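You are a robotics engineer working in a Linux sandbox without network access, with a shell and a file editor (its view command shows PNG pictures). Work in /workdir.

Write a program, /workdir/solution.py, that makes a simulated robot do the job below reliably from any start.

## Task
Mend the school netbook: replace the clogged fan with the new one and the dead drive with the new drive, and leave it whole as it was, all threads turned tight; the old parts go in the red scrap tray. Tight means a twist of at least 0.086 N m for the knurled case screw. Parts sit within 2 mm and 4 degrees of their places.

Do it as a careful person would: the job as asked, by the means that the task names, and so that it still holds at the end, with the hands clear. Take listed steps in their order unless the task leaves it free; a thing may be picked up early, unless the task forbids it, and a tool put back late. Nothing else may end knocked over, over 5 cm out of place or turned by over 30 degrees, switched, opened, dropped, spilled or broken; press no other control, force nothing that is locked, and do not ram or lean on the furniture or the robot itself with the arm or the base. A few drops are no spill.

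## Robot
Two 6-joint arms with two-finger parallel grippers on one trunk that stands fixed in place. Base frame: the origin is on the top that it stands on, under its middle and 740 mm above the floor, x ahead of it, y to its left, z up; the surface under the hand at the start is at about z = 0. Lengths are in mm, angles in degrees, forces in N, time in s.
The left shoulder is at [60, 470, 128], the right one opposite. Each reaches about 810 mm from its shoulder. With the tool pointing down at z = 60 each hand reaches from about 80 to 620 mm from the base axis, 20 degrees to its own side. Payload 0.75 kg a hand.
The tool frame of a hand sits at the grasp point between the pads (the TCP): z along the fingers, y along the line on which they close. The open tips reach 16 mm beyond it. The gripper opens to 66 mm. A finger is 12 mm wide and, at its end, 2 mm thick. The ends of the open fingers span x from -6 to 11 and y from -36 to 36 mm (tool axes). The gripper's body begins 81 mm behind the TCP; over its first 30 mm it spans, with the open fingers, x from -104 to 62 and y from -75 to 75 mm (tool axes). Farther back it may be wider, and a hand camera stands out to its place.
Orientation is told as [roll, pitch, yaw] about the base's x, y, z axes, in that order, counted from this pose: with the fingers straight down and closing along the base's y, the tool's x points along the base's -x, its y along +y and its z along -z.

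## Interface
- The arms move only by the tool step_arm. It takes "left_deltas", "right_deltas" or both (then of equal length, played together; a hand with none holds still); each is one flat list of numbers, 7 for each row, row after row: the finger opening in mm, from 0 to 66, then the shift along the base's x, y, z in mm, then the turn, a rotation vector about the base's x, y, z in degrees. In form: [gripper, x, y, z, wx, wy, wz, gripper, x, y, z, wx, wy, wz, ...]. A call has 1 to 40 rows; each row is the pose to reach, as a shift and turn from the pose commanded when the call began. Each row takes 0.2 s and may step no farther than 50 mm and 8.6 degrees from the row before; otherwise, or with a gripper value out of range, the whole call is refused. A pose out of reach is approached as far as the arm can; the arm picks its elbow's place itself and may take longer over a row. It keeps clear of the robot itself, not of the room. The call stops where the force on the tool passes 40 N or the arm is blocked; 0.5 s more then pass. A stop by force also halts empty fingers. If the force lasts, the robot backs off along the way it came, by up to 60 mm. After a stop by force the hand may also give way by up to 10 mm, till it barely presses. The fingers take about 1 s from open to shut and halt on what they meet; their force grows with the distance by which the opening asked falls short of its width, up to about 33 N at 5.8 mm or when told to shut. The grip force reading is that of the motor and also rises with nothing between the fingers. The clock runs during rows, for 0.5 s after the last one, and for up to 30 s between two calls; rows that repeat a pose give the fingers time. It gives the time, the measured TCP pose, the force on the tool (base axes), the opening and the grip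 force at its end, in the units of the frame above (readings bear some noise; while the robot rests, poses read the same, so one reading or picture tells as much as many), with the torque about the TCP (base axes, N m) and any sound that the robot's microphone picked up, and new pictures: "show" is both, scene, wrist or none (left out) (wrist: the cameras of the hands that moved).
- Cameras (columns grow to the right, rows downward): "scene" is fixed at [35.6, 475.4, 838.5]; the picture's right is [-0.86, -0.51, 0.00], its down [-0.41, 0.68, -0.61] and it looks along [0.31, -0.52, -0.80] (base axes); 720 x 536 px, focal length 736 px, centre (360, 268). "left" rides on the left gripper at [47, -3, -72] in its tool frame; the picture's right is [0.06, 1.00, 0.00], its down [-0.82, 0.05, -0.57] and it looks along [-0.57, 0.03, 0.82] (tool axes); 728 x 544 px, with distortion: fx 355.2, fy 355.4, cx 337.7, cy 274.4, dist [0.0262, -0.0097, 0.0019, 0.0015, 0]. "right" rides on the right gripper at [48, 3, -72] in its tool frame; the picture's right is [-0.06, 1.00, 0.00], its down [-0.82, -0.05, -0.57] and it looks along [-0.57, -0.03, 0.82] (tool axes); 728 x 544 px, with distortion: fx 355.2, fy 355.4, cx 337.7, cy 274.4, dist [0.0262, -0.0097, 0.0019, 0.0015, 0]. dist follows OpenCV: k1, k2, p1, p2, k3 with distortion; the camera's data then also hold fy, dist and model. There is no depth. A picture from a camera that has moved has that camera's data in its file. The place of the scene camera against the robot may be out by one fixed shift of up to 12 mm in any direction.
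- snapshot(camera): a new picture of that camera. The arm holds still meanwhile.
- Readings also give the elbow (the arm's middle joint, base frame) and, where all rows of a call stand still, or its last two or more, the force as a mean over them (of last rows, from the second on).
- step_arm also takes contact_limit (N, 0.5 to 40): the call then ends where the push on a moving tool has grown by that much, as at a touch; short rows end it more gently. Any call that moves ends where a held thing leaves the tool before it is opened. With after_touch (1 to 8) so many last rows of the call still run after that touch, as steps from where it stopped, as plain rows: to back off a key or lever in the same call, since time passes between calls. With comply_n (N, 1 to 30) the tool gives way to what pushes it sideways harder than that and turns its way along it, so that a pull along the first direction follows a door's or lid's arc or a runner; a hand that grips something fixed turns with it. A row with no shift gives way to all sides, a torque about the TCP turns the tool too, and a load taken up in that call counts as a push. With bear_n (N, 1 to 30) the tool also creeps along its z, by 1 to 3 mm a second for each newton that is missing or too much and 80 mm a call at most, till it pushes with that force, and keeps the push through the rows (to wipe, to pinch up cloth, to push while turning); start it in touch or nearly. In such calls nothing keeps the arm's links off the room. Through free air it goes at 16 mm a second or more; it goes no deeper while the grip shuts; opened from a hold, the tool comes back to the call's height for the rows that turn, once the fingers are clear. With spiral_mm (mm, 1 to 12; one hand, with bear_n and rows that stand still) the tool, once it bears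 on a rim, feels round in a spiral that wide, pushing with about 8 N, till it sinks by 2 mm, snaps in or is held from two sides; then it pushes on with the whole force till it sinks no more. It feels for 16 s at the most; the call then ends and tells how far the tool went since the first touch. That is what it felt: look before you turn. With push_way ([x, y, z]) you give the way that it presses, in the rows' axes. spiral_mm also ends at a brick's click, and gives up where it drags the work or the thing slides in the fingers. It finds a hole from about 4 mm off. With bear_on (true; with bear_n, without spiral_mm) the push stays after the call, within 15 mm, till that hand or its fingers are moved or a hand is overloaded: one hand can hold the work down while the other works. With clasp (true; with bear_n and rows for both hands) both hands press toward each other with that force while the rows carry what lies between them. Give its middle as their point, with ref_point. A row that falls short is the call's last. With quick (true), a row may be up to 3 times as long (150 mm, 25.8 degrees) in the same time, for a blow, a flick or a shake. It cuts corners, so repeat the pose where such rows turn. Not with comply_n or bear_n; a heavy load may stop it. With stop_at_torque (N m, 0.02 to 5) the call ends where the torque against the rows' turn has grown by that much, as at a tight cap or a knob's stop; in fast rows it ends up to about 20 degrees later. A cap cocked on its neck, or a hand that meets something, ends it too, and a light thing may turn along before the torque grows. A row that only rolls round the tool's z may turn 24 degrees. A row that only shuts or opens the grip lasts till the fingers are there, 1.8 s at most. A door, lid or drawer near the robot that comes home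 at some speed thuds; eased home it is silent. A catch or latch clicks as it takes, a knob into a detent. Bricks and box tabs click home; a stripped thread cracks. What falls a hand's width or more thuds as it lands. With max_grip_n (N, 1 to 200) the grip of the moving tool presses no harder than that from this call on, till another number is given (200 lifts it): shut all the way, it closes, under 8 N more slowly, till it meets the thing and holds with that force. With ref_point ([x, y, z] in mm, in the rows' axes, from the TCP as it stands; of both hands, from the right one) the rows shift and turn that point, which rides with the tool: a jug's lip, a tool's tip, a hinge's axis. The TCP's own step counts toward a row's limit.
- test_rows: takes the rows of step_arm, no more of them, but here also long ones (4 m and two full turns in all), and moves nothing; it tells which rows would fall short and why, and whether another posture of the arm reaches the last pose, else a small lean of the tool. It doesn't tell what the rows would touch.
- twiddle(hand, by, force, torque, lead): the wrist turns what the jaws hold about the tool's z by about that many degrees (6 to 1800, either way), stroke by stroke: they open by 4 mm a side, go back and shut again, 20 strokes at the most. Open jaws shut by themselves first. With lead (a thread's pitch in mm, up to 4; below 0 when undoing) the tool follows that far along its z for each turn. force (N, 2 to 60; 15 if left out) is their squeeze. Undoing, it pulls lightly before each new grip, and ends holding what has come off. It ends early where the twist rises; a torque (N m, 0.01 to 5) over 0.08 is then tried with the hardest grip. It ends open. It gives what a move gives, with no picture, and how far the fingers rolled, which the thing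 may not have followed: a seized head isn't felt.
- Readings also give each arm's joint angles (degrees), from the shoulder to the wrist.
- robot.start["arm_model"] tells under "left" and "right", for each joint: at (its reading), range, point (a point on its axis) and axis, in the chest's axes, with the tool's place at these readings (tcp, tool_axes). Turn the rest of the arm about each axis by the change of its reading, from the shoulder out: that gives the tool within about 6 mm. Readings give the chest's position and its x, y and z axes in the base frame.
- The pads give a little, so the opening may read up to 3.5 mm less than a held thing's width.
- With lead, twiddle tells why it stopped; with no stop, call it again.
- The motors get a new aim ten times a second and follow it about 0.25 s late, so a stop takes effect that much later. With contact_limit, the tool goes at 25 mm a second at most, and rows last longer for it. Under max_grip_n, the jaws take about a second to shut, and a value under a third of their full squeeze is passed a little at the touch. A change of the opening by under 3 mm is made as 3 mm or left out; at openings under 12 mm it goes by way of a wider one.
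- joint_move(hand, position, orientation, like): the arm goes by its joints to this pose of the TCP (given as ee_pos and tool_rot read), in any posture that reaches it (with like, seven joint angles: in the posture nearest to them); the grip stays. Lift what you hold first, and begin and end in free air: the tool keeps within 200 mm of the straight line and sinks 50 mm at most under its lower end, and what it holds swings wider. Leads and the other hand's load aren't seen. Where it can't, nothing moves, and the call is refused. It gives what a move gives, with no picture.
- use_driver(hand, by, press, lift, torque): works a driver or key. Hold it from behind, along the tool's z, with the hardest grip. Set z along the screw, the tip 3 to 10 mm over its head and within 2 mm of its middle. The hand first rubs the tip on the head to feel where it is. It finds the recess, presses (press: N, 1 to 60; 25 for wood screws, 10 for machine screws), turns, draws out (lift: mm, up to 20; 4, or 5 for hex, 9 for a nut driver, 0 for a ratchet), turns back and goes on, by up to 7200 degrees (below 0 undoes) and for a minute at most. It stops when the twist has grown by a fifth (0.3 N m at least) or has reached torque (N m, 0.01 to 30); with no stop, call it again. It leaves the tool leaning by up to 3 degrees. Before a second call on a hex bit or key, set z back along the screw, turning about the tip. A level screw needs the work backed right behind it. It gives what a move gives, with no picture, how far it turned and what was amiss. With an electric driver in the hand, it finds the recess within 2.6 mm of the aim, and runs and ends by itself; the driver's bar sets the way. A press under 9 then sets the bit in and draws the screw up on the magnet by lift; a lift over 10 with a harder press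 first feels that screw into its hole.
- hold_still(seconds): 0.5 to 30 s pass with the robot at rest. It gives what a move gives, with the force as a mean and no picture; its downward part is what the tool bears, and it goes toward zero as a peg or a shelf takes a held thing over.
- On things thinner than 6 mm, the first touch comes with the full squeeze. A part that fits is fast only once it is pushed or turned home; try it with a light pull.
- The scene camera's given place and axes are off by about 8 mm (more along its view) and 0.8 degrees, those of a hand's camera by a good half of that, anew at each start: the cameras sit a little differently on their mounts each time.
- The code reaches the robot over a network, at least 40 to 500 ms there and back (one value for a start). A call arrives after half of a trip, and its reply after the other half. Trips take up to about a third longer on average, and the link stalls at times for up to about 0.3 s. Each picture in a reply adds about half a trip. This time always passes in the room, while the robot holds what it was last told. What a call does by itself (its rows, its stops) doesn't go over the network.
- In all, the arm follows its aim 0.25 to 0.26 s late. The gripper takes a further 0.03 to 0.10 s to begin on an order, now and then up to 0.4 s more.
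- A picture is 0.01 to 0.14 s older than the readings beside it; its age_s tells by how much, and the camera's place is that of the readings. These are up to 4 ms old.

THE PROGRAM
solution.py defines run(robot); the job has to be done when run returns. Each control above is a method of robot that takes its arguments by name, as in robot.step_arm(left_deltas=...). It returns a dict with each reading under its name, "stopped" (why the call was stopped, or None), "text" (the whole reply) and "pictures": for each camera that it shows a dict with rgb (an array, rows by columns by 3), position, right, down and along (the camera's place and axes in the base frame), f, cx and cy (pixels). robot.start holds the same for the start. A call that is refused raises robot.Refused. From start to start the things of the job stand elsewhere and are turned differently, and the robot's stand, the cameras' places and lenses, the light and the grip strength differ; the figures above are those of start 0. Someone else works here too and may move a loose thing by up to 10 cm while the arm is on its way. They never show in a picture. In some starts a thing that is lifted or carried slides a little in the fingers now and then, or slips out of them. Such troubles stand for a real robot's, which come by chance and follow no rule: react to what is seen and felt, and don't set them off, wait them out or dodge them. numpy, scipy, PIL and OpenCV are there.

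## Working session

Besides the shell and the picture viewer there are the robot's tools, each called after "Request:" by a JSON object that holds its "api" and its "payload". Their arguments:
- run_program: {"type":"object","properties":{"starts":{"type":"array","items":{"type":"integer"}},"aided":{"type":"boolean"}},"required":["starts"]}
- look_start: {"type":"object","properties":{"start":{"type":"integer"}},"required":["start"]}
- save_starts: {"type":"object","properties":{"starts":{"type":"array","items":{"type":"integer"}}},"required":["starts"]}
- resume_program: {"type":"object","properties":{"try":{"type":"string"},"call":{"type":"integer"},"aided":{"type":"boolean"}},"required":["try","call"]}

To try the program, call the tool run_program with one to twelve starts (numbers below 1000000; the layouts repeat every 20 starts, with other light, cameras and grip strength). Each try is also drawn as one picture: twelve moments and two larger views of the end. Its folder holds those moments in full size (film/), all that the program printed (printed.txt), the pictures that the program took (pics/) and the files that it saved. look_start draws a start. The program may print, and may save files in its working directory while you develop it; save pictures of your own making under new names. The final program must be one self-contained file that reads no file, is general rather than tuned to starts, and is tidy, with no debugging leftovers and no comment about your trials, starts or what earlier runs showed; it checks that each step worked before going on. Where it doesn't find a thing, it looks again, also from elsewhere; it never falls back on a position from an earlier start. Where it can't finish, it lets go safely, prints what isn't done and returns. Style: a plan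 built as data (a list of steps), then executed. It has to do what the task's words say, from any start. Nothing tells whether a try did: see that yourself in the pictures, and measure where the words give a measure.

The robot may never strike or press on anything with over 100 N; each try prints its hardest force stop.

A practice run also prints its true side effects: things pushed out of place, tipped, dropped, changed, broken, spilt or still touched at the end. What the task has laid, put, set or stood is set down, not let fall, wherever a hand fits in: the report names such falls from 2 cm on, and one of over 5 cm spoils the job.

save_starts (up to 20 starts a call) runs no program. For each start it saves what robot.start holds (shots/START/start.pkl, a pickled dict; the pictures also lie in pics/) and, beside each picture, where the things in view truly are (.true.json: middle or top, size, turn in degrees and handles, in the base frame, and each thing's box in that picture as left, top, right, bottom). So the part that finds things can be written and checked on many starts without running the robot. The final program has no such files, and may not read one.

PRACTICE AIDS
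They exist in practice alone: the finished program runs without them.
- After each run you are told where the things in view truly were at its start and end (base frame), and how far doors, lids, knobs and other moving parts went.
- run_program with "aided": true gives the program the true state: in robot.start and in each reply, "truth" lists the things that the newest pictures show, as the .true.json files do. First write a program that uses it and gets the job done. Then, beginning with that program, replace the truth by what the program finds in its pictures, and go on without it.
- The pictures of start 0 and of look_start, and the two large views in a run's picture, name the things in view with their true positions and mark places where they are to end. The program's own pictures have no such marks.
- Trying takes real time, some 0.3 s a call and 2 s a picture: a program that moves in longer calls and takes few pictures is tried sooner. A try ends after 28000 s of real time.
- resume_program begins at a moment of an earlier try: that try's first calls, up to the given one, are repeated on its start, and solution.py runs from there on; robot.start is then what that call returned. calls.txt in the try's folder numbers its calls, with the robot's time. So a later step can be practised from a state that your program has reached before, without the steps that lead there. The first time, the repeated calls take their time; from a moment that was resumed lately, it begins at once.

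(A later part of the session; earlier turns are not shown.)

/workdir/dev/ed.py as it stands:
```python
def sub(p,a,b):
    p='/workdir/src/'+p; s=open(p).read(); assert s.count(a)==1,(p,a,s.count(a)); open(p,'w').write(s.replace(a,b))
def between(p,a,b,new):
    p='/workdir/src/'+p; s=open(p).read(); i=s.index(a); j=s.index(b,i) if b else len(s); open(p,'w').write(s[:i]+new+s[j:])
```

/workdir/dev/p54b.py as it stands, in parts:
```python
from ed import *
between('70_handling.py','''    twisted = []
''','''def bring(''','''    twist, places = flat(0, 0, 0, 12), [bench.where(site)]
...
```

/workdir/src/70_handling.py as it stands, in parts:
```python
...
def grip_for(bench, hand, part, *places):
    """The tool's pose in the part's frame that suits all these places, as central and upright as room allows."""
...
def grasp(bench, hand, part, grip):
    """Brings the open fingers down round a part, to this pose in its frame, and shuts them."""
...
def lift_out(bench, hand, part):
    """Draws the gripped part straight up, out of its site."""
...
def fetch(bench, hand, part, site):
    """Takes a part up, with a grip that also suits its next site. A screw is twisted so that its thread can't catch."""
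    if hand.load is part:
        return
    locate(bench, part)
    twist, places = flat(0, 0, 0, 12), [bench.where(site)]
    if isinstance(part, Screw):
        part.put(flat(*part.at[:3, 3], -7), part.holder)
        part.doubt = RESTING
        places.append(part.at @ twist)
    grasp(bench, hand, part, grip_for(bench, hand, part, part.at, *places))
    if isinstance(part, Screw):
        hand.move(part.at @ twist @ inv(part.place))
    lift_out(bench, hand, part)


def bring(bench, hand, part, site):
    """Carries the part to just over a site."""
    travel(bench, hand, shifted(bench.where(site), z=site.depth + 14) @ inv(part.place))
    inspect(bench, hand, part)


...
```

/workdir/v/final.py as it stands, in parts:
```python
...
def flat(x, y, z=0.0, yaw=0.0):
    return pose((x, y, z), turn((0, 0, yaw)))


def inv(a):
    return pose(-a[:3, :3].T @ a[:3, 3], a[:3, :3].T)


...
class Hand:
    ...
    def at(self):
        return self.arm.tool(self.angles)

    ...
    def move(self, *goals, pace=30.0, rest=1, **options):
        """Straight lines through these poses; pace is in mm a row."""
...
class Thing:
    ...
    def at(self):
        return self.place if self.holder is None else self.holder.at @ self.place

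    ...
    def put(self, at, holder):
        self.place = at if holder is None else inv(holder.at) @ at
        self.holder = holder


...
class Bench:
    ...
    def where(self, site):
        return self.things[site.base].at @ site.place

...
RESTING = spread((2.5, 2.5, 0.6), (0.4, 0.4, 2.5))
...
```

```bash
cd /workdir && cat > dev/p54c.py <<'E'
from ed import *
between('70_handling.py','''    twist, places = ''','''def bring(''','''    if isinstance(part, Screw):
        part.put(flat(*part.at[:3, 3], -7), part.holder)
        part.doubt = RESTING
    grasp(bench, hand, part, grip_for(bench, hand, part, part.at, bench.where(site)))
    if isinstance(part, Screw):
        hand.move(part.at @ flat(0, 0, 0, 12) @ inv(part.place))
    lift_out(bench, hand, part)


''')
E
cd dev && python3 p54c.py; cd ..; grep -n "def fetch(" -A16 src/70_handling.py; grep -c "" /dev/null; for r in runs/053_* runs/042_*; do grep -h "^>>" $r/notes.txt | grep -v mended; done | sort | uniq -c | sort -rn; sed -n '/fit the new drive call/,/put the cover on call/p' runs/053_start396/notes.txt | cut -c1-200
```

```text
230:def fetch(bench, hand, part, site):
231-    """Takes a part up, with a grip that also suits its next site. A screw is twisted so that its thread can't catch."""
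232-    if hand.load is part:
233-        return
234-    locate(bench, part)
235-    if isinstance(part, Screw):
236-        part.put(flat(*part.at[:3, 3], -7), part.holder)
237-        part.doubt = RESTING
238-    grasp(bench, hand, part, grip_for(bench, hand, part, part.at, bench.where(site)))
239-    if isinstance(part, Screw):
240-        hand.move(part.at @ flat(0, 0, 0, 12) @ inv(part.place))
241-    lift_out(bench, hand, part)
242-
243-
244-def bring(bench, hand, part, site):
245-    """Carries the part to just over a site."""
246-    travel(bench, hand, shifted(bench.where(site), z=site.depth + 14) @ inv(part.place))
0
      3 >> stand the right screw in a holder: the right screw doesn't go down
      2 >> tighten the left screw: the left screw isn't seen
      2 >> put the cover on: the cover doesn't lie as it should
      2 >> put the battery in: the battery isn't where it was
      1 >> undo the left screw: the fingers don't get round the left screw
      1 >> tighten the right screw: the fingers don't get round the right screw
      1 >> take the battery out: the battery slipped out of the right hand
      1 >> stand the right screw in a holder: the right screw isn't seen at its site
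      1 >> stand the right screw in a holder: the right screw doesn't come out
      1 >> scrap the dead drive: the fingers don't get round the dead drive
      1 >> fit the new fan: the new fan doesn't go down
      1 >> fit the new drive: the new drive slipped out of the right hand
      1 >> fit the new drive: the new drive doesn't go down
== 10 fit the new drive call 459 t=683.9
[459] grip R58.0 new drive [  65.0 -301.7   20.0    0.0    0.0    0.0] T[65,-305,24]y0t0 (90, 0, (0, 0, 0)) 0.1
[469] gripped R52.9 new drive [  64.3 -301.8   20.0   -0.2    0.3    0.4] T[64,-305,24]y0t0 [ 0.5  0.4 -0.0  0.1 -0.4 -0.2] [ 0.7  0.6  0.4  0.0 -0.5 -0.4]
     drag 6.6/1 4.6/3 1.7/2 -0.0/2
[473] lifted R52.9 new drive [  63.6 -302.3   29.0   -0.4    0.4    0.4] T[64,-306,33]y0t0 [ 0.8  0.4 -0.0  0.2 -0.1 -0.0]
[474] in hand R52.9 new drive [  63.4 -302.3   28.8   -0.4    0.3    0.3] T[64,-305,33]y0t0 100 101 100 106 [-0.2 -0.1 -0.1 -0.0 -0.1 -0.0]
   !! [475] None stopped in row 11 (right hand): the held thing left the tool; the commanded pose is now th
>> fit the new drive: the new drive slipped out of the right hand
[478] found R65.5 new drive [  41.7 -235.1   17.8   -1.4  -13.4   -0.4] T[41,-238,22]y0t14
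[480]   sighted R65.5 new drive [  41.8 -235.0   18.2   -1.4  -14.5   -0.3] T[41,-238,22]y0t14
[482]   sighted R65.5 new drive [  41.8 -235.0   17.5   -2.6  -13.5   -0.1] T[41,-238,22]y0t14
[482] grip R65.5 new drive [  41.8 -235.0   17.5   -2.6  -13.5   -0.1] T[41,-238,22]y0t14 (90, 3, (2.5, 0, 0)) 1.2
[497] gripped R52.9 new drive [  42.6 -235.0   18.6   -0.7  -14.4   -0.5] T[44,-237,23]y0t15 [-0.2  0.6 -0.1  0.6  0.1  0.0] [-0.9  0.2 -0.4  0.4  0.3  0.2]
     drag 6.5/-1 3.4/-1 1.3/1 -2.6/-2
[501] lifted R52.9 new drive [  44.4 -234.9   30.2   -0.8  -14.6   -0.3] T[46,-237,35]y0t15 [-1.8 -0.1 -2.6  0.2  0.2 -0.2]
[502] in hand R52.9 new drive [  44.6 -234.7   30.0   -0.8  -14.6   -0.3] T[46,-237,35]y0t15 41 41 41 106 [0.0 0.0 0.0 0.0 0.0 0.0]
[504] in hand R52.9 new drive [-25.8 -37.0  53.0  -0.6   0.0   0.1] T[-24,-39,57]y0t0 37 41 37 107 [0.0 0.0 0.0 0.0 0.0 0.0]
     drag -7.3/-0 -5.9/1 -5.9/4 -5.9/7 -5.1/7 -5.1/8
[515] down R52.9 new drive [-24.4 -33.6  39.6   0.7  -0.5   0.1] T[-22,-36,44]y0t2 [-0.3 -1.1 -3.6 -0.7  0.5 -0.2]
>> fit the new drive: the new drive doesn't go down
[518] in hand R52.9 new drive [  65.8 -300.4   33.6    0.3   -0.1   -0.0] T[68,-303,38]y0t1 37 39 37 108 [0.0 0.0 0.0 0.0 0.0 0.0]
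     drag -1.6/-1 -1.5/1 -1.3/3
[523] down R52.9 new drive [  64.8 -301.4   19.8    0.2    0.0    0.4] T[67,-304,24]y0t1 [ 0.2 -0.3  0.2 -0.2 -0.0 -0.4]
[527] let go R61.9 new drive [  67.3 -301.6   20.0   -0.3   -0.3    0.5] T[67,-305,24]y0t0 [ 2.3  0.1 -0.0 -0.3 -0.3  0.5]
[527] grip R61.9 new drive [  67.3 -301.6   20.0   -0.3   -0.3    0.5] T[67,-305,24]y0t0 (90, 0, (0, 0, 0)) 0.1
[545] gripped R52.9 new drive [  67.8 -301.4   20.0   -0.3   -0.5    0.7] T[68,-304,24]y0t0 [-0.1  0.2 -0.1  0.2  0.0 -0.3] [-0.6 -0.3 -0.2 -0.0  0.1 -0.3]
     drag 4.6/-2 1.6/-2 0.4/-1
[548] lifted R52.9 new drive [  68.1 -301.2   28.6   -0.1   -0.6    0.6] T[68,-304,33]y0t0 [-0.3 -0.3  0.4 -0.2  0.2  0.1]
[549] in hand R52.9 new drive [  67.9 -300.8   28.5   -0.0   -0.7    0.5] T[68,-304,33]y0t0 99 99 99 110 [-0.2  0.3 -0.1  0.1 -0.0 -0.1]
[551] in hand R52.9 new drive [-25.1 -34.9  56.8   0.0  -0.1  -0.1] T[-25,-38,61]y0t1 100 100 100 110 [ 0.0  0.0 -0.0  0.0 -0.0 -0.0]
     drag -8.7/1 -6.1/-0 -2.7/-1 -1.7/1 -1.4/2 -1.2/4 -1.1/5 -1.1/6 -0.9/6 -0.9/5 -0.9/6 -0.9/7
[570] down R52.9 new drive [-24.2 -33.9  35.4   0.4  -0.3   0.0] T[-24,-37,40]y0t0 [-0.5 -0.8  0.6 -0.4  0.3 -0.1]
[574] let go R61.9 new drive [-24.5 -34.3  35.6  -0.4  -0.1  -0.0] T[-24,-37,40]y0t0 [ 0.2  0.5 -0.4 -0.4 -0.1  0.0]
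== 11 put the cover on call 574 t=855.8
```

```bash
cd /workdir && python3 dev/fin.py && cp solution.py keep/final_054.py && rm -rf keep/src054 && cp -r src keep/src054 && grep -n "truth\|note(\|LAST\|BLOCKED" solution.py | head; md5sum solution.py
```

```text
1938 lines; long: []
unused top: []
unused methods: []
unused attrs: ['__doc__']
unused in seen_from ['eye']
unused in matches ['view']
77fb8b135b78eec3c0c5947c155180e4  solution.py
```

Request:
{"api": "run_program", "payload": {"starts": [212,213,214,215,216,217,218,219,220,221,222,223]}}

```text
start 212: the program ran to its end; ended at 1414 s after 860 calls; force stops 0; side effects: none; picture: runs/054_start212/film.png
truly, at the start (base frame, mm): new fan middle [410.0, -245.0, 25.0], turned -90.0 degrees; new drive middle [410.0, -350.0, 24.0], turned -90.0 degrees; service cover middle [321.0, -45.0, 54.0], turned -90.0 degrees; knurled case screw middle [277.0, 58.0, 52.0], turned -90.0 degrees; knurled case screw middle [277.0, -148.0, 52.0], turned -90.0 degrees; long-life battery middle [407.0, -45.0, 47.0], turned -90.0 degrees; clogged fan middle [320.0, 5.0, 41.0], turned -90.0 degrees; scrap tray top [390.0, 215.0, 16.0], turned -90.0 degrees; school netbook middle [345.0, -45.0, 33.0], turned -90.0 degrees; blue work board middle [340.0, -45.0, 11.0], turned -90.0 degrees; red scrap tray middle [390.0, 215.0, 23.0], turned -90.0 degrees; netbook leaflet middle [613.0, -42.0, 133.0], turned -91.0 degrees
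truly, at the end (base frame, mm): new fan middle [321.0, 6.0, 41.0], turned -90.0 degrees; service cover middle [322.0, -44.0, 54.0], turned -90.0 degrees; knurled case screw middle [278.0, 59.0, 52.0], turned 62.0 degrees; knurled case screw middle [277.0, -147.0, 52.0], turned 65.0 degrees; long-life battery middle [408.0, -44.0, 47.0], turned -90.0 degrees; clogged fan middle [390.0, 257.0, 21.0], turned -90.0 degrees; dead drive middle [390.0, 182.0, 20.0], turned -90.0 degrees; scrap tray top [391.0, 215.0, 16.0], turned -90.0 degrees; red scrap tray middle [391.0, 215.0, 23.0], turned -90.0 degrees; school netbook middle [345.0, -44.0, 33.0], turned -90.0 degrees; blue work board middle [340.0, -45.0, 11.0], turned -90.0 degrees; netbook leaflet middle [613.0, -42.0, 133.0], turned -91.0 degrees
fit the new drive: the new drive slipped out of the right hand
The netbook is mended.

start 213: the program ran to its end; ended at 1501 s after 906 calls; force stops 0; side effects: none; picture: runs/054_start213/film.png
truly, at the start (base frame, mm): new fan middle [410.0, -245.0, 25.0], turned -90.0 degrees; new drive middle [410.0, -350.0, 24.0], turned -90.0 degrees; service cover middle [321.0, -45.0, 54.0], turned -90.0 degrees; knurled case screw middle [277.0, 58.0, 52.0], turned -90.0 degrees; knurled case screw middle [277.0, -148.0, 52.0], turned -90.0 degrees; long-life battery middle [407.0, -45.0, 47.0], turned -90.0 degrees; clogged fan middle [320.0, 5.0, 41.0], turned -90.0 degrees; scrap tray top [390.0, 215.0, 16.0], turned -90.0 degrees; school netbook middle [345.0, -45.0, 33.0], turned -90.0 degrees; blue work board middle [340.0, -45.0, 11.0], turned -90.0 degrees; red scrap tray middle [390.0, 215.0, 23.0], turned -90.0 degrees; netbook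 leaflet middle [607.0, -38.0, 133.0], turned -89.0 degrees
truly, at the end (base frame, mm): service cover middle [321.0, -45.0, 54.0], turned -90.0 degrees; knurled case screw middle [277.0, 58.0, 52.0], turned 64.0 degrees; knurled case screw middle [277.0, -148.0, 52.0], turned 59.0 degrees; long-life battery middle [407.0, -45.0, 47.0], turned -90.0 degrees; clogged fan middle [392.0, 256.0, 21.0], turned -90.0 degrees; dead drive middle [391.0, 183.0, 20.0], turned -90.0 degrees; scrap tray top [390.0, 215.0, 16.0], turned -90.0 degrees; red scrap tray middle [390.0, 215.0, 23.0], turned -90.0 degrees; school netbook middle [345.0, -45.0, 33.0], turned -90.0 degrees; blue work board middle [340.0, -45.0, 11.0], turned -90.0 degrees; netbook leaflet middle [607.0, -38.0, 133.0], turned -89.0 degrees
undo the left screw: the fingers don't get round the left screw
stand the right screw in a holder: the right screw doesn't come out
The netbook is mended.

start 214: the program ran to its end; ended at 1321 s after 872 calls; force stops 0; side effects: none; picture: runs/054_start214/film.png
truly, at the start (base frame, mm): new fan middle [410.0, -245.0, 25.0], turned -90.0 degrees; new drive middle [410.0, -350.0, 24.0], turned -90.0 degrees; service cover middle [322.0, -45.0, 54.0], turned -90.0 degrees; knurled case screw middle [277.0, 58.0, 52.0], turned -90.0 degrees; knurled case screw middle [277.0, -148.0, 52.0], turned -90.0 degrees; long-life battery middle [407.0, -45.0, 47.0], turned -90.0 degrees; clogged fan middle [320.0, 5.0, 41.0], turned -90.0 degrees; scrap tray top [390.0, 215.0, 16.0], turned -90.0 degrees; school netbook middle [345.0, -45.0, 33.0], turned -90.0 degrees; blue work board middle [340.0, -45.0, 11.0], turned -90.0 degrees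; red scrap tray middle [390.0, 215.0, 23.0], turned -90.0 degrees; netbook leaflet middle [613.0, -33.0, 133.0], turned -90.0 degrees
truly, at the end (base frame, mm): new fan middle [320.0, 6.0, 41.0], turned -90.0 degrees; service cover middle [321.0, -44.0, 54.0], turned -90.0 degrees; knurled case screw middle [277.0, 59.0, 52.0], turned 31.0 degrees; knurled case screw middle [277.0, -147.0, 52.0], turned 47.0 degrees; long-life battery middle [407.0, -44.0, 47.0], turned -90.0 degrees; clogged fan middle [390.0, 258.0, 21.0], turned -90.0 degrees; dead drive middle [391.0, 182.0, 20.0], turned -90.0 degrees; scrap tray top [390.0, 215.0, 16.0], turned -90.0 degrees; red scrap tray middle [390.0, 215.0, 23.0], turned -90.0 degrees; school netbook middle [345.0, -44.0, 33.0], turned -90.0 degrees; blue work board middle [340.0, -45.0, 11.0], turned -90.0 degrees; netbook leaflet middle [613.0, -33.0, 133.0], turned -90.0 degrees
start the left screw: the left screw misses its hole
The netbook is mended.

start 215: the program ran to its end; ended at 1217 s after 819 calls; force stops 0; side effects: none; picture: runs/054_start215/film.png
truly, at the start (base frame, mm): new fan middle [410.0, -245.0, 25.0], turned -90.0 degrees; new drive middle [410.0, -350.0, 24.0], turned -90.0 degrees; service cover middle [321.0, -45.0, 54.0], turned -90.0 degrees; knurled case screw middle [277.0, 58.0, 52.0], turned -90.0 degrees; knurled case screw middle [277.0, -148.0, 52.0], turned -90.0 degrees; long-life battery middle [407.0, -45.0, 47.0], turned -90.0 degrees; clogged fan middle [320.0, 5.0, 41.0], turned -90.0 degrees; scrap tray top [390.0, 215.0, 16.0], turned -90.0 degrees; school netbook middle [345.0, -45.0, 33.0], turned -90.0 degrees; red scrap tray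 middle [390.0, 215.0, 23.0], turned -90.0 degrees; blue work board middle [340.0, -45.0, 11.0], turned -90.0 degrees; netbook leaflet middle [605.0, -45.0, 133.0], turned -90.0 degrees
truly, at the end (base frame, mm): service cover middle [321.0, -44.0, 54.0], turned -90.0 degrees; knurled case screw middle [277.0, 59.0, 52.0], turned 58.0 degrees; knurled case screw middle [276.0, -147.0, 52.0], turned 42.0 degrees; long-life battery middle [407.0, -44.0, 47.0], turned -90.0 degrees; clogged fan middle [390.0, 258.0, 21.0], turned -90.0 degrees; dead drive middle [390.0, 182.0, 20.0], turned -90.0 degrees; scrap tray top [391.0, 215.0, 16.0], turned -90.0 degrees; red scrap tray middle [391.0, 215.0, 23.0], turned -90.0 degrees; school netbook middle [345.0, -44.0, 33.0], turned -90.0 degrees; blue work board middle [340.0, -45.0, 11.0], turned -90.0 degrees; netbook leaflet middle [605.0, -45.0, 133.0], turned -90.0 degrees
The netbook is mended.

start 216: the program ran to its end; ended at 1560 s after 848 calls; force stops 0; side effects: none; picture: runs/054_start216/film.png
truly, at the start (base frame, mm): new fan middle [410.0, -245.0, 25.0], turned -90.0 degrees; new drive middle [410.0, -350.0, 24.0], turned -90.0 degrees; service cover middle [322.0, -45.0, 54.0], turned -90.0 degrees; knurled case screw middle [277.0, 58.0, 52.0], turned -90.0 degrees; knurled case screw middle [277.0, -148.0, 52.0], turned -90.0 degrees; long-life battery middle [407.0, -45.0, 47.0], turned -90.0 degrees; clogged fan middle [320.0, 5.0, 41.0], turned -90.0 degrees; scrap tray top [390.0, 215.0, 16.0], turned -90.0 degrees; school netbook middle [345.0, -45.0, 33.0], turned -90.0 degrees; red scrap tray middle [390.0, 215.0, 23.0], turned -90.0 degrees; blue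 work board middle [340.0, -45.0, 11.0], turned -90.0 degrees; netbook leaflet middle [605.0, -45.0, 133.0], turned -90.0 degrees
truly, at the end (base frame, mm): new fan middle [320.0, 5.0, 41.0], turned -90.0 degrees; service cover middle [321.0, -45.0, 54.0], turned -90.0 degrees; knurled case screw middle [277.0, 58.0, 52.0], turned 58.0 degrees; knurled case screw middle [277.0, -148.0, 52.0], turned 67.0 degrees; long-life battery middle [407.0, -45.0, 47.0], turned -90.0 degrees; clogged fan middle [389.0, 257.0, 21.0], turned -90.0 degrees; dead drive middle [390.0, 182.0, 20.0], turned -90.0 degrees; scrap tray top [391.0, 215.0, 16.0], turned -90.0 degrees; red scrap tray middle [391.0, 215.0, 23.0], turned -90.0 degrees; school netbook middle [345.0, -45.0, 33.0], turned -90.0 degrees; blue work board middle [340.0, -45.0, 11.0], turned -90.0 degrees; netbook leaflet middle [605.0, -45.0, 133.0], turned -90.0 degrees
The netbook is mended.

start 217: the program ran to its end; ended at 1431 s after 857 calls; force stops 0; side effects: none; picture: runs/054_start217/film.png
truly, at the start (base frame, mm): new fan middle [410.0, -245.0, 25.0], turned -90.0 degrees; new drive middle [410.0, -350.0, 24.0], turned -90.0 degrees; service cover middle [322.0, -45.0, 54.0], turned -90.0 degrees; knurled case screw middle [277.0, 58.0, 52.0], turned -90.0 degrees; knurled case screw middle [277.0, -148.0, 52.0], turned -90.0 degrees; long-life battery middle [407.0, -45.0, 47.0], turned -90.0 degrees; clogged fan middle [320.0, 5.0, 41.0], turned -90.0 degrees; scrap tray top [390.0, 215.0, 16.0], turned -90.0 degrees; school netbook middle [345.0, -45.0, 33.0], turned -90.0 degrees; red scrap tray middle [390.0, 215.0, 23.0], turned -90.0 degrees; blue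 work board middle [340.0, -45.0, 11.0], turned -90.0 degrees; netbook leaflet middle [605.0, -45.0, 133.0], turned -90.0 degrees
truly, at the end (base frame, mm): new fan middle [320.0, 4.0, 41.0], turned -89.0 degrees; service cover middle [322.0, -46.0, 54.0], turned -90.0 degrees; knurled case screw middle [276.0, 57.0, 52.0], turned 26.0 degrees; knurled case screw middle [277.0, -149.0, 52.0], turned 50.0 degrees; long-life battery middle [407.0, -45.0, 47.0], turned -90.0 degrees; clogged fan middle [389.0, 255.0, 21.0], turned -90.0 degrees; dead drive middle [390.0, 182.0, 20.0], turned -90.0 degrees; scrap tray top [390.0, 215.0, 16.0], turned -90.0 degrees; red scrap tray middle [390.0, 215.0, 23.0], turned -90.0 degrees; school netbook middle [345.0, -46.0, 33.0], turned -90.0 degrees; blue work board middle [340.0, -45.0, 11.0], turned -90.0 degrees; netbook leaflet middle [605.0, -45.0, 133.0], turned -90.0 degrees
The netbook is mended.

start 218: the program ran to its end; ended at 1209 s after 794 calls; force stops 0; side effects: none; picture: runs/054_start218/film.png
truly, at the start (base frame, mm): new fan middle [410.0, -245.0, 25.0], turned -90.0 degrees; new drive middle [410.0, -350.0, 24.0], turned -90.0 degrees; service cover middle [321.0, -45.0, 54.0], turned -90.0 degrees; knurled case screw middle [277.0, 58.0, 52.0], turned -90.0 degrees; knurled case screw middle [277.0, -148.0, 52.0], turned -90.0 degrees; long-life battery middle [407.0, -45.0, 47.0], turned -90.0 degrees; clogged fan middle [320.0, 5.0, 41.0], turned -90.0 degrees; scrap tray top [390.0, 215.0, 16.0], turned -90.0 degrees; school netbook middle [345.0, -45.0, 33.0], turned -90.0 degrees; red scrap tray middle [390.0, 215.0, 23.0], turned -90.0 degrees; blue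 work board middle [340.0, -45.0, 11.0], turned -90.0 degrees; netbook leaflet middle [605.0, -45.0, 133.0], turned -90.0 degrees
truly, at the end (base frame, mm): new fan middle [321.0, 6.0, 41.0], turned -90.0 degrees; service cover middle [323.0, -44.0, 54.0], turned -90.0 degrees; knurled case screw middle [278.0, 59.0, 52.0], turned 63.0 degrees; knurled case screw middle [278.0, -147.0, 52.0], turned 43.0 degrees; long-life battery middle [408.0, -44.0, 47.0], turned -90.0 degrees; clogged fan middle [389.0, 258.0, 21.0], turned -90.0 degrees; dead drive middle [390.0, 182.0, 20.0], turned -90.0 degrees; scrap tray top [390.0, 215.0, 16.0], turned -90.0 degrees; red scrap tray middle [390.0, 215.0, 23.0], turned -90.0 degrees; school netbook middle [346.0, -44.0, 33.0], turned -90.0 degrees; blue work board middle [340.0, -45.0, 11.0], turned -90.0 degrees; netbook leaflet middle [605.0, -45.0, 133.0], turned -90.0 degrees
The netbook is mended.

start 219: the program ran to its end; ended at 1283 s after 851 calls; force stops 0; side effects: none; picture: runs/054_start219/film.png
truly, at the start (base frame, mm): new fan middle [410.0, -245.0, 25.0], turned -90.0 degrees; new drive middle [410.0, -350.0, 24.0], turned -90.0 degrees; service cover middle [321.0, -45.0, 54.0], turned -90.0 degrees; knurled case screw middle [277.0, 58.0, 52.0], turned -90.0 degrees; knurled case screw middle [277.0, -148.0, 52.0], turned -90.0 degrees; long-life battery middle [407.0, -45.0, 47.0], turned -90.0 degrees; clogged fan middle [320.0, 5.0, 41.0], turned -90.0 degrees; scrap tray top [390.0, 215.0, 16.0], turned -90.0 degrees; school netbook middle [345.0, -45.0, 33.0], turned -90.0 degrees; red scrap tray middle [390.0, 215.0, 23.0], turned -90.0 degrees; blue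 work board middle [340.0, -45.0, 11.0], turned -90.0 degrees; netbook leaflet middle [605.0, -45.0, 133.0], turned -90.0 degrees
truly, at the end (base frame, mm): service cover middle [321.0, -44.0, 54.0], turned -90.0 degrees; knurled case screw middle [276.0, 59.0, 52.0], turned 60.0 degrees; knurled case screw middle [276.0, -147.0, 52.0], turned 4.0 degrees; long-life battery middle [407.0, -44.0, 47.0], turned -90.0 degrees; clogged fan middle [390.0, 256.0, 21.0], turned -90.0 degrees; dead drive middle [391.0, 181.0, 20.0], turned -90.0 degrees; scrap tray top [390.0, 215.0, 16.0], turned -90.0 degrees; red scrap tray middle [390.0, 215.0, 23.0], turned -90.0 degrees; school netbook middle [344.0, -44.0, 33.0], turned -90.0 degrees; blue work board middle [340.0, -45.0, 11.0], turned -90.0 degrees; netbook leaflet middle [605.0, -45.0, 133.0], turned -90.0 degrees
The netbook is mended.

start 220: the program ran to its end; ended at 1416 s after 827 calls; force stops 0; side effects: none; picture: runs/054_start220/film.png
truly, at the start (base frame, mm): new fan middle [410.0, -195.0, 25.0], turned -90.0 degrees; new drive middle [410.0, -300.0, 24.0], turned -90.0 degrees; service cover middle [322.0, 5.0, 54.0], turned -90.0 degrees; knurled case screw middle [277.0, 108.0, 52.0], turned -90.0 degrees; knurled case screw middle [277.0, -98.0, 52.0], turned -90.0 degrees; long-life battery middle [407.0, 5.0, 47.0], turned -90.0 degrees; clogged fan middle [320.0, 55.0, 41.0], turned -90.0 degrees; scrap tray top [390.0, 265.0, 16.0], turned -90.0 degrees; school netbook middle [345.0, 5.0, 33.0], turned -90.0 degrees; blue work board middle [340.0, 5.0, 11.0], turned -90.0 degrees; red scrap tray middle [390.0, 265.0, 23.0], turned -90.0 degrees; netbook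 leaflet middle [604.0, 41.0, 133.0], turned -90.0 degrees
truly, at the end (base frame, mm): new fan middle [321.0, 55.0, 41.0], turned -90.0 degrees; service cover middle [323.0, 4.0, 54.0], turned -90.0 degrees; knurled case screw middle [278.0, 108.0, 52.0], turned 65.0 degrees; knurled case screw middle [278.0, -98.0, 52.0], turned 62.0 degrees; long-life battery middle [408.0, 5.0, 47.0], turned -90.0 degrees; clogged fan middle [389.0, 308.0, 21.0], turned -90.0 degrees; dead drive middle [389.0, 233.0, 20.0], turned -90.0 degrees; scrap tray top [390.0, 265.0, 16.0], turned -90.0 degrees; red scrap tray middle [390.0, 265.0, 23.0], turned -90.0 degrees; school netbook middle [346.0, 5.0, 33.0], turned -90.0 degrees; blue work board middle [340.0, 5.0, 11.0], turned -90.0 degrees; netbook leaflet middle [604.0, 41.0, 133.0], turned -90.0 degrees
The netbook is mended.

start 221: the program ran to its end; ended at 1217 s after 851 calls; force stops 0; side effects: none; picture: runs/054_start221/film.png
truly, at the start (base frame, mm): new fan middle [360.0, -195.0, 25.0], turned -90.0 degrees; new drive middle [360.0, -300.0, 24.0], turned -90.0 degrees; service cover middle [272.0, 5.0, 54.0], turned -90.0 degrees; knurled case screw middle [227.0, 108.0, 52.0], turned -90.0 degrees; knurled case screw middle [227.0, -98.0, 52.0], turned -90.0 degrees; long-life battery middle [357.0, 5.0, 47.0], turned -90.0 degrees; clogged fan middle [270.0, 55.0, 41.0], turned -90.0 degrees; scrap tray top [340.0, 265.0, 16.0], turned -90.0 degrees; school netbook middle [295.0, 5.0, 33.0], turned -90.0 degrees; blue work board middle [290.0, 5.0, 11.0], turned -90.0 degrees; red scrap tray middle [340.0, 265.0, 23.0], turned -90.0 degrees; netbook leaflet middle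 [562.0, -1.0, 133.0], turned -91.0 degrees
truly, at the end (base frame, mm): new fan middle [270.0, 54.0, 41.0], turned -90.0 degrees; service cover middle [271.0, 4.0, 54.0], turned -90.0 degrees; knurled case screw middle [227.0, 107.0, 52.0], turned 64.0 degrees; knurled case screw middle [226.0, -99.0, 52.0], turned 63.0 degrees; long-life battery middle [357.0, 4.0, 47.0], turned -90.0 degrees; clogged fan middle [341.0, 308.0, 21.0], turned -90.0 degrees; dead drive middle [340.0, 234.0, 20.0], turned -90.0 degrees; scrap tray top [341.0, 265.0, 16.0], turned -90.0 degrees; red scrap tray middle [341.0, 265.0, 23.0], turned -90.0 degrees; school netbook middle [294.0, 4.0, 33.0], turned -90.0 degrees; blue work board middle [290.0, 5.0, 11.0], turned -90.0 degrees; netbook leaflet middle [562.0, -1.0, 133.0], turned -91.0 degrees
The netbook is mended.

start 222: the program ran to its end; ended at 1257 s after 830 calls; force stops 0; side effects: none; picture: runs/054_start222/film.png
truly, at the start (base frame, mm): new fan middle [410.0, -245.0, 25.0], turned -90.0 degrees; new drive middle [410.0, -350.0, 24.0], turned -90.0 degrees; service cover middle [321.0, -45.0, 54.0], turned -90.0 degrees; knurled case screw middle [277.0, 58.0, 52.0], turned -90.0 degrees; knurled case screw middle [277.0, -148.0, 52.0], turned -90.0 degrees; long-life battery middle [407.0, -45.0, 47.0], turned -90.0 degrees; clogged fan middle [320.0, 5.0, 41.0], turned -90.0 degrees; scrap tray top [390.0, 215.0, 16.0], turned -90.0 degrees; school netbook middle [345.0, -45.0, 33.0], turned -90.0 degrees; red scrap tray middle [390.0, 215.0, 23.0], turned -90.0 degrees; blue work board middle [340.0, -45.0, 11.0], turned -90.0 degrees; netbook leaflet middle [612.0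, -9.0, 133.0], turned -89.0 degrees
truly, at the end (base frame, mm): new fan middle [320.0, 6.0, 41.0], turned -90.0 degrees; service cover middle [322.0, -44.0, 54.0], turned -90.0 degrees; knurled case screw middle [277.0, 58.0, 52.0], turned 62.0 degrees; knurled case screw middle [277.0, -148.0, 52.0], turned 64.0 degrees; long-life battery middle [407.0, -44.0, 47.0], turned -90.0 degrees; clogged fan middle [389.0, 257.0, 21.0], turned -90.0 degrees; dead drive middle [392.0, 182.0, 20.0], turned -90.0 degrees; scrap tray top [390.0, 215.0, 16.0], turned -90.0 degrees; red scrap tray middle [390.0, 215.0, 23.0], turned -90.0 degrees; school netbook middle [345.0, -44.0, 33.0], turned -90.0 degrees; blue work board middle [340.0, -45.0, 11.0], turned -90.0 degrees; netbook leaflet middle [612.0, -9.0, 133.0], turned -89.0 degrees
fit the new fan: the new fan doesn't go down
The netbook is mended.

start 223: the program ran to its end; ended at 1506 s after 824 calls; force stops 0; side effects: none; picture: runs/054_start223/film.png
truly, at the start (base frame, mm): new fan middle [410.0, -245.0, 25.0], turned -90.0 degrees; new drive middle [410.0, -350.0, 24.0], turned -90.0 degrees; service cover middle [321.0, -45.0, 54.0], turned -90.0 degrees; knurled case screw middle [277.0, 58.0, 52.0], turned -90.0 degrees; knurled case screw middle [277.0, -148.0, 52.0], turned -90.0 degrees; long-life battery middle [407.0, -45.0, 47.0], turned -90.0 degrees; clogged fan middle [320.0, 5.0, 41.0], turned -90.0 degrees; scrap tray top [390.0, 215.0, 16.0], turned -90.0 degrees; school netbook middle [345.0, -45.0, 33.0], turned -90.0 degrees; red scrap tray middle [390.0, 215.0, 23.0], turned -90.0 degrees; blue work board middle [340.0, -45.0, 11.0], turned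 -90.0 degrees; netbook leaflet middle [610.0, -70.0, 133.0], turned -90.0 degrees
truly, at the end (base frame, mm): new fan middle [320.0, 6.0, 41.0], turned -90.0 degrees; service cover middle [322.0, -44.0, 54.0], turned -90.0 degrees; knurled case screw middle [277.0, 59.0, 52.0], turned 60.0 degrees; knurled case screw middle [277.0, -147.0, 52.0], turned 63.0 degrees; long-life battery middle [407.0, -44.0, 47.0], turned -90.0 degrees; clogged fan middle [391.0, 257.0, 21.0], turned -90.0 degrees; dead drive middle [390.0, 184.0, 20.0], turned -90.0 degrees; scrap tray top [390.0, 215.0, 16.0], turned -90.0 degrees; red scrap tray middle [390.0, 215.0, 23.0], turned -90.0 degrees; school netbook middle [345.0, -44.0, 33.0], turned -90.0 degrees; blue work board middle [340.0, -45.0, 11.0], turned -90.0 degrees; netbook leaflet middle [610.0, -70.0, 133.0], turned -90.0 degrees
The netbook is mended.
```

```bash
cd /workdir && md5sum solution.py keep/final_054.py && wc -l solution.py && ls runs | grep '^054' && ls runs/054_start212 && grep -nE "open\(|truth|pickle|imwrite|imread|np\.load|np\.save" solution.py | head
```

```text
77fb8b135b78eec3c0c5947c155180e4  solution.py
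77fb8b135b78eec3c0c5947c155180e4  keep/final_054.py
1938 solution.py
054_start212
054_start213
054_start214
054_start215
054_start216
054_start217
054_start218
054_start219
054_start220
054_start221
054_start222
054_start223
calls.txt
film
film.png
pics
printed.txt
solution.py
1679:def in_the_open(screw, slant):
```

View /workdir/runs/054_start212/film.png

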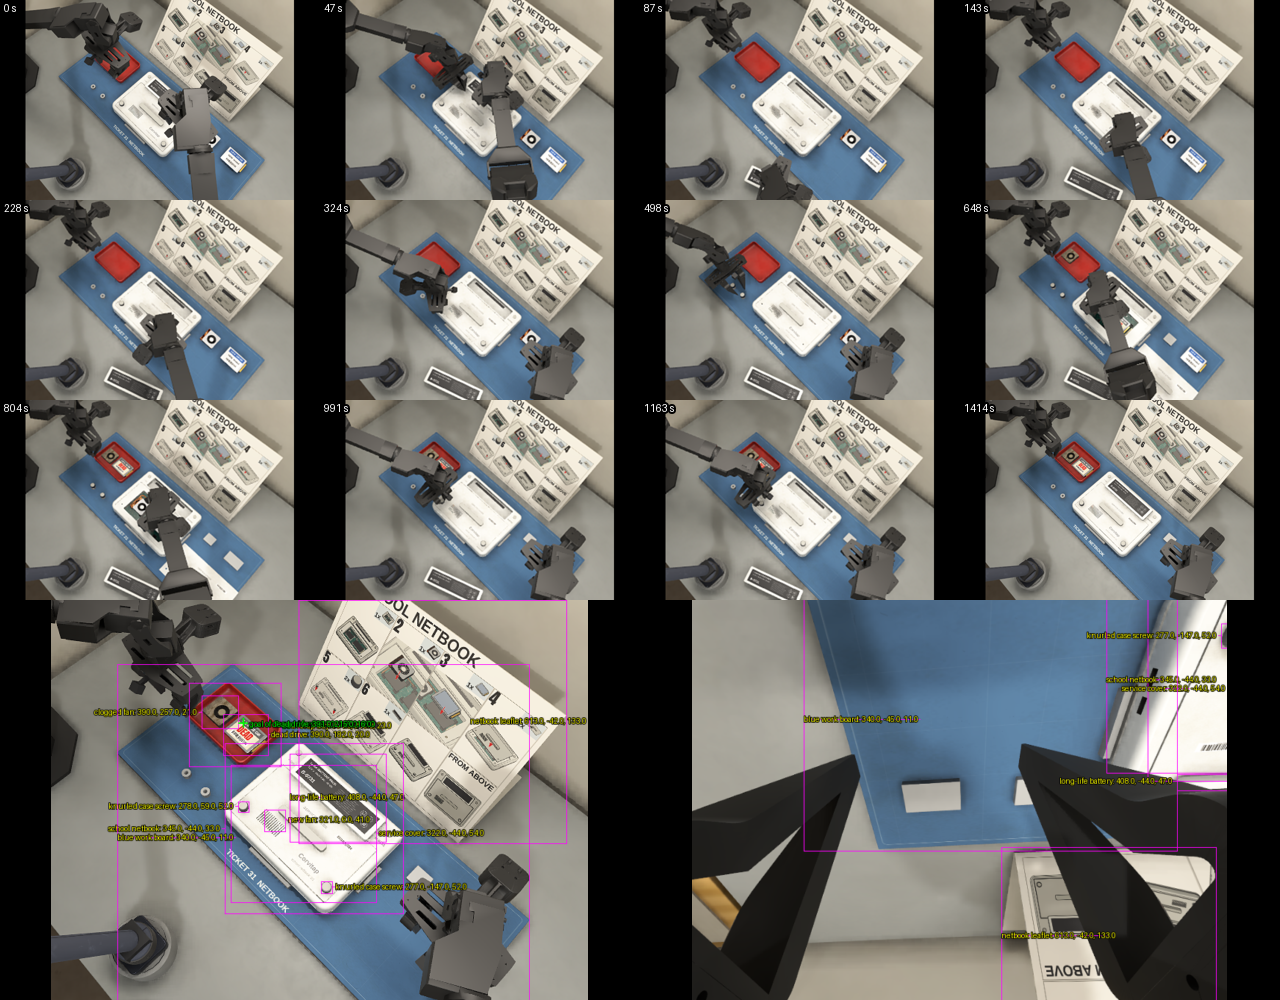

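```bash
cd /workdir && md5sum runs/054_start2*/solution.py | awk '{print $1}' | sort | uniq -c; for d in runs/054_start2*; do echo "== $d"; cat $d/printed.txt | cut -c1-200 | tail -n 25; done
```

```text
     12 77fb8b135b78eec3c0c5947c155180e4
== runs/054_start212
fit the new drive: the new drive slipped out of the right hand
The netbook is mended.
== runs/054_start213
undo the left screw: the fingers don't get round the left screw
stand the right screw in a holder: the right screw doesn't come out
The netbook is mended.
== runs/054_start214
start the left screw: the left screw misses its hole
The netbook is mended.
== runs/054_start215
The netbook is mended.
== runs/054_start216
The netbook is mended.
== runs/054_start217
The netbook is mended.
== runs/054_start218
The netbook is mended.
== runs/054_start219
The netbook is mended.
== runs/054_start220
The netbook is mended.
== runs/054_start221
The netbook is mended.
== runs/054_start222
fit the new fan: the new fan doesn't go down
The netbook is mended.
== runs/054_start223
The netbook is mended.
```

View /workdir/runs/054_start222/film.png

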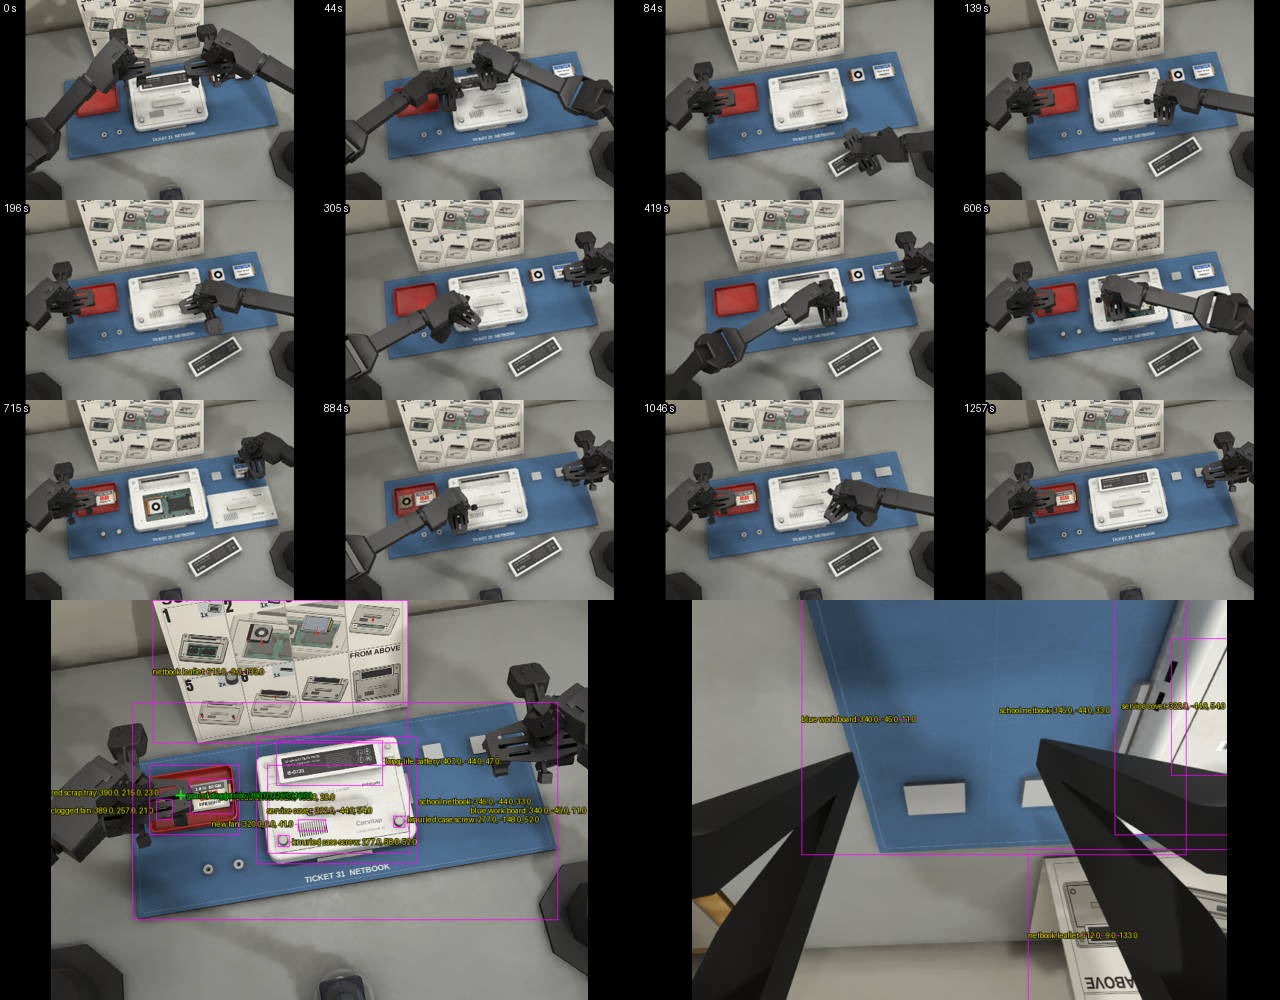

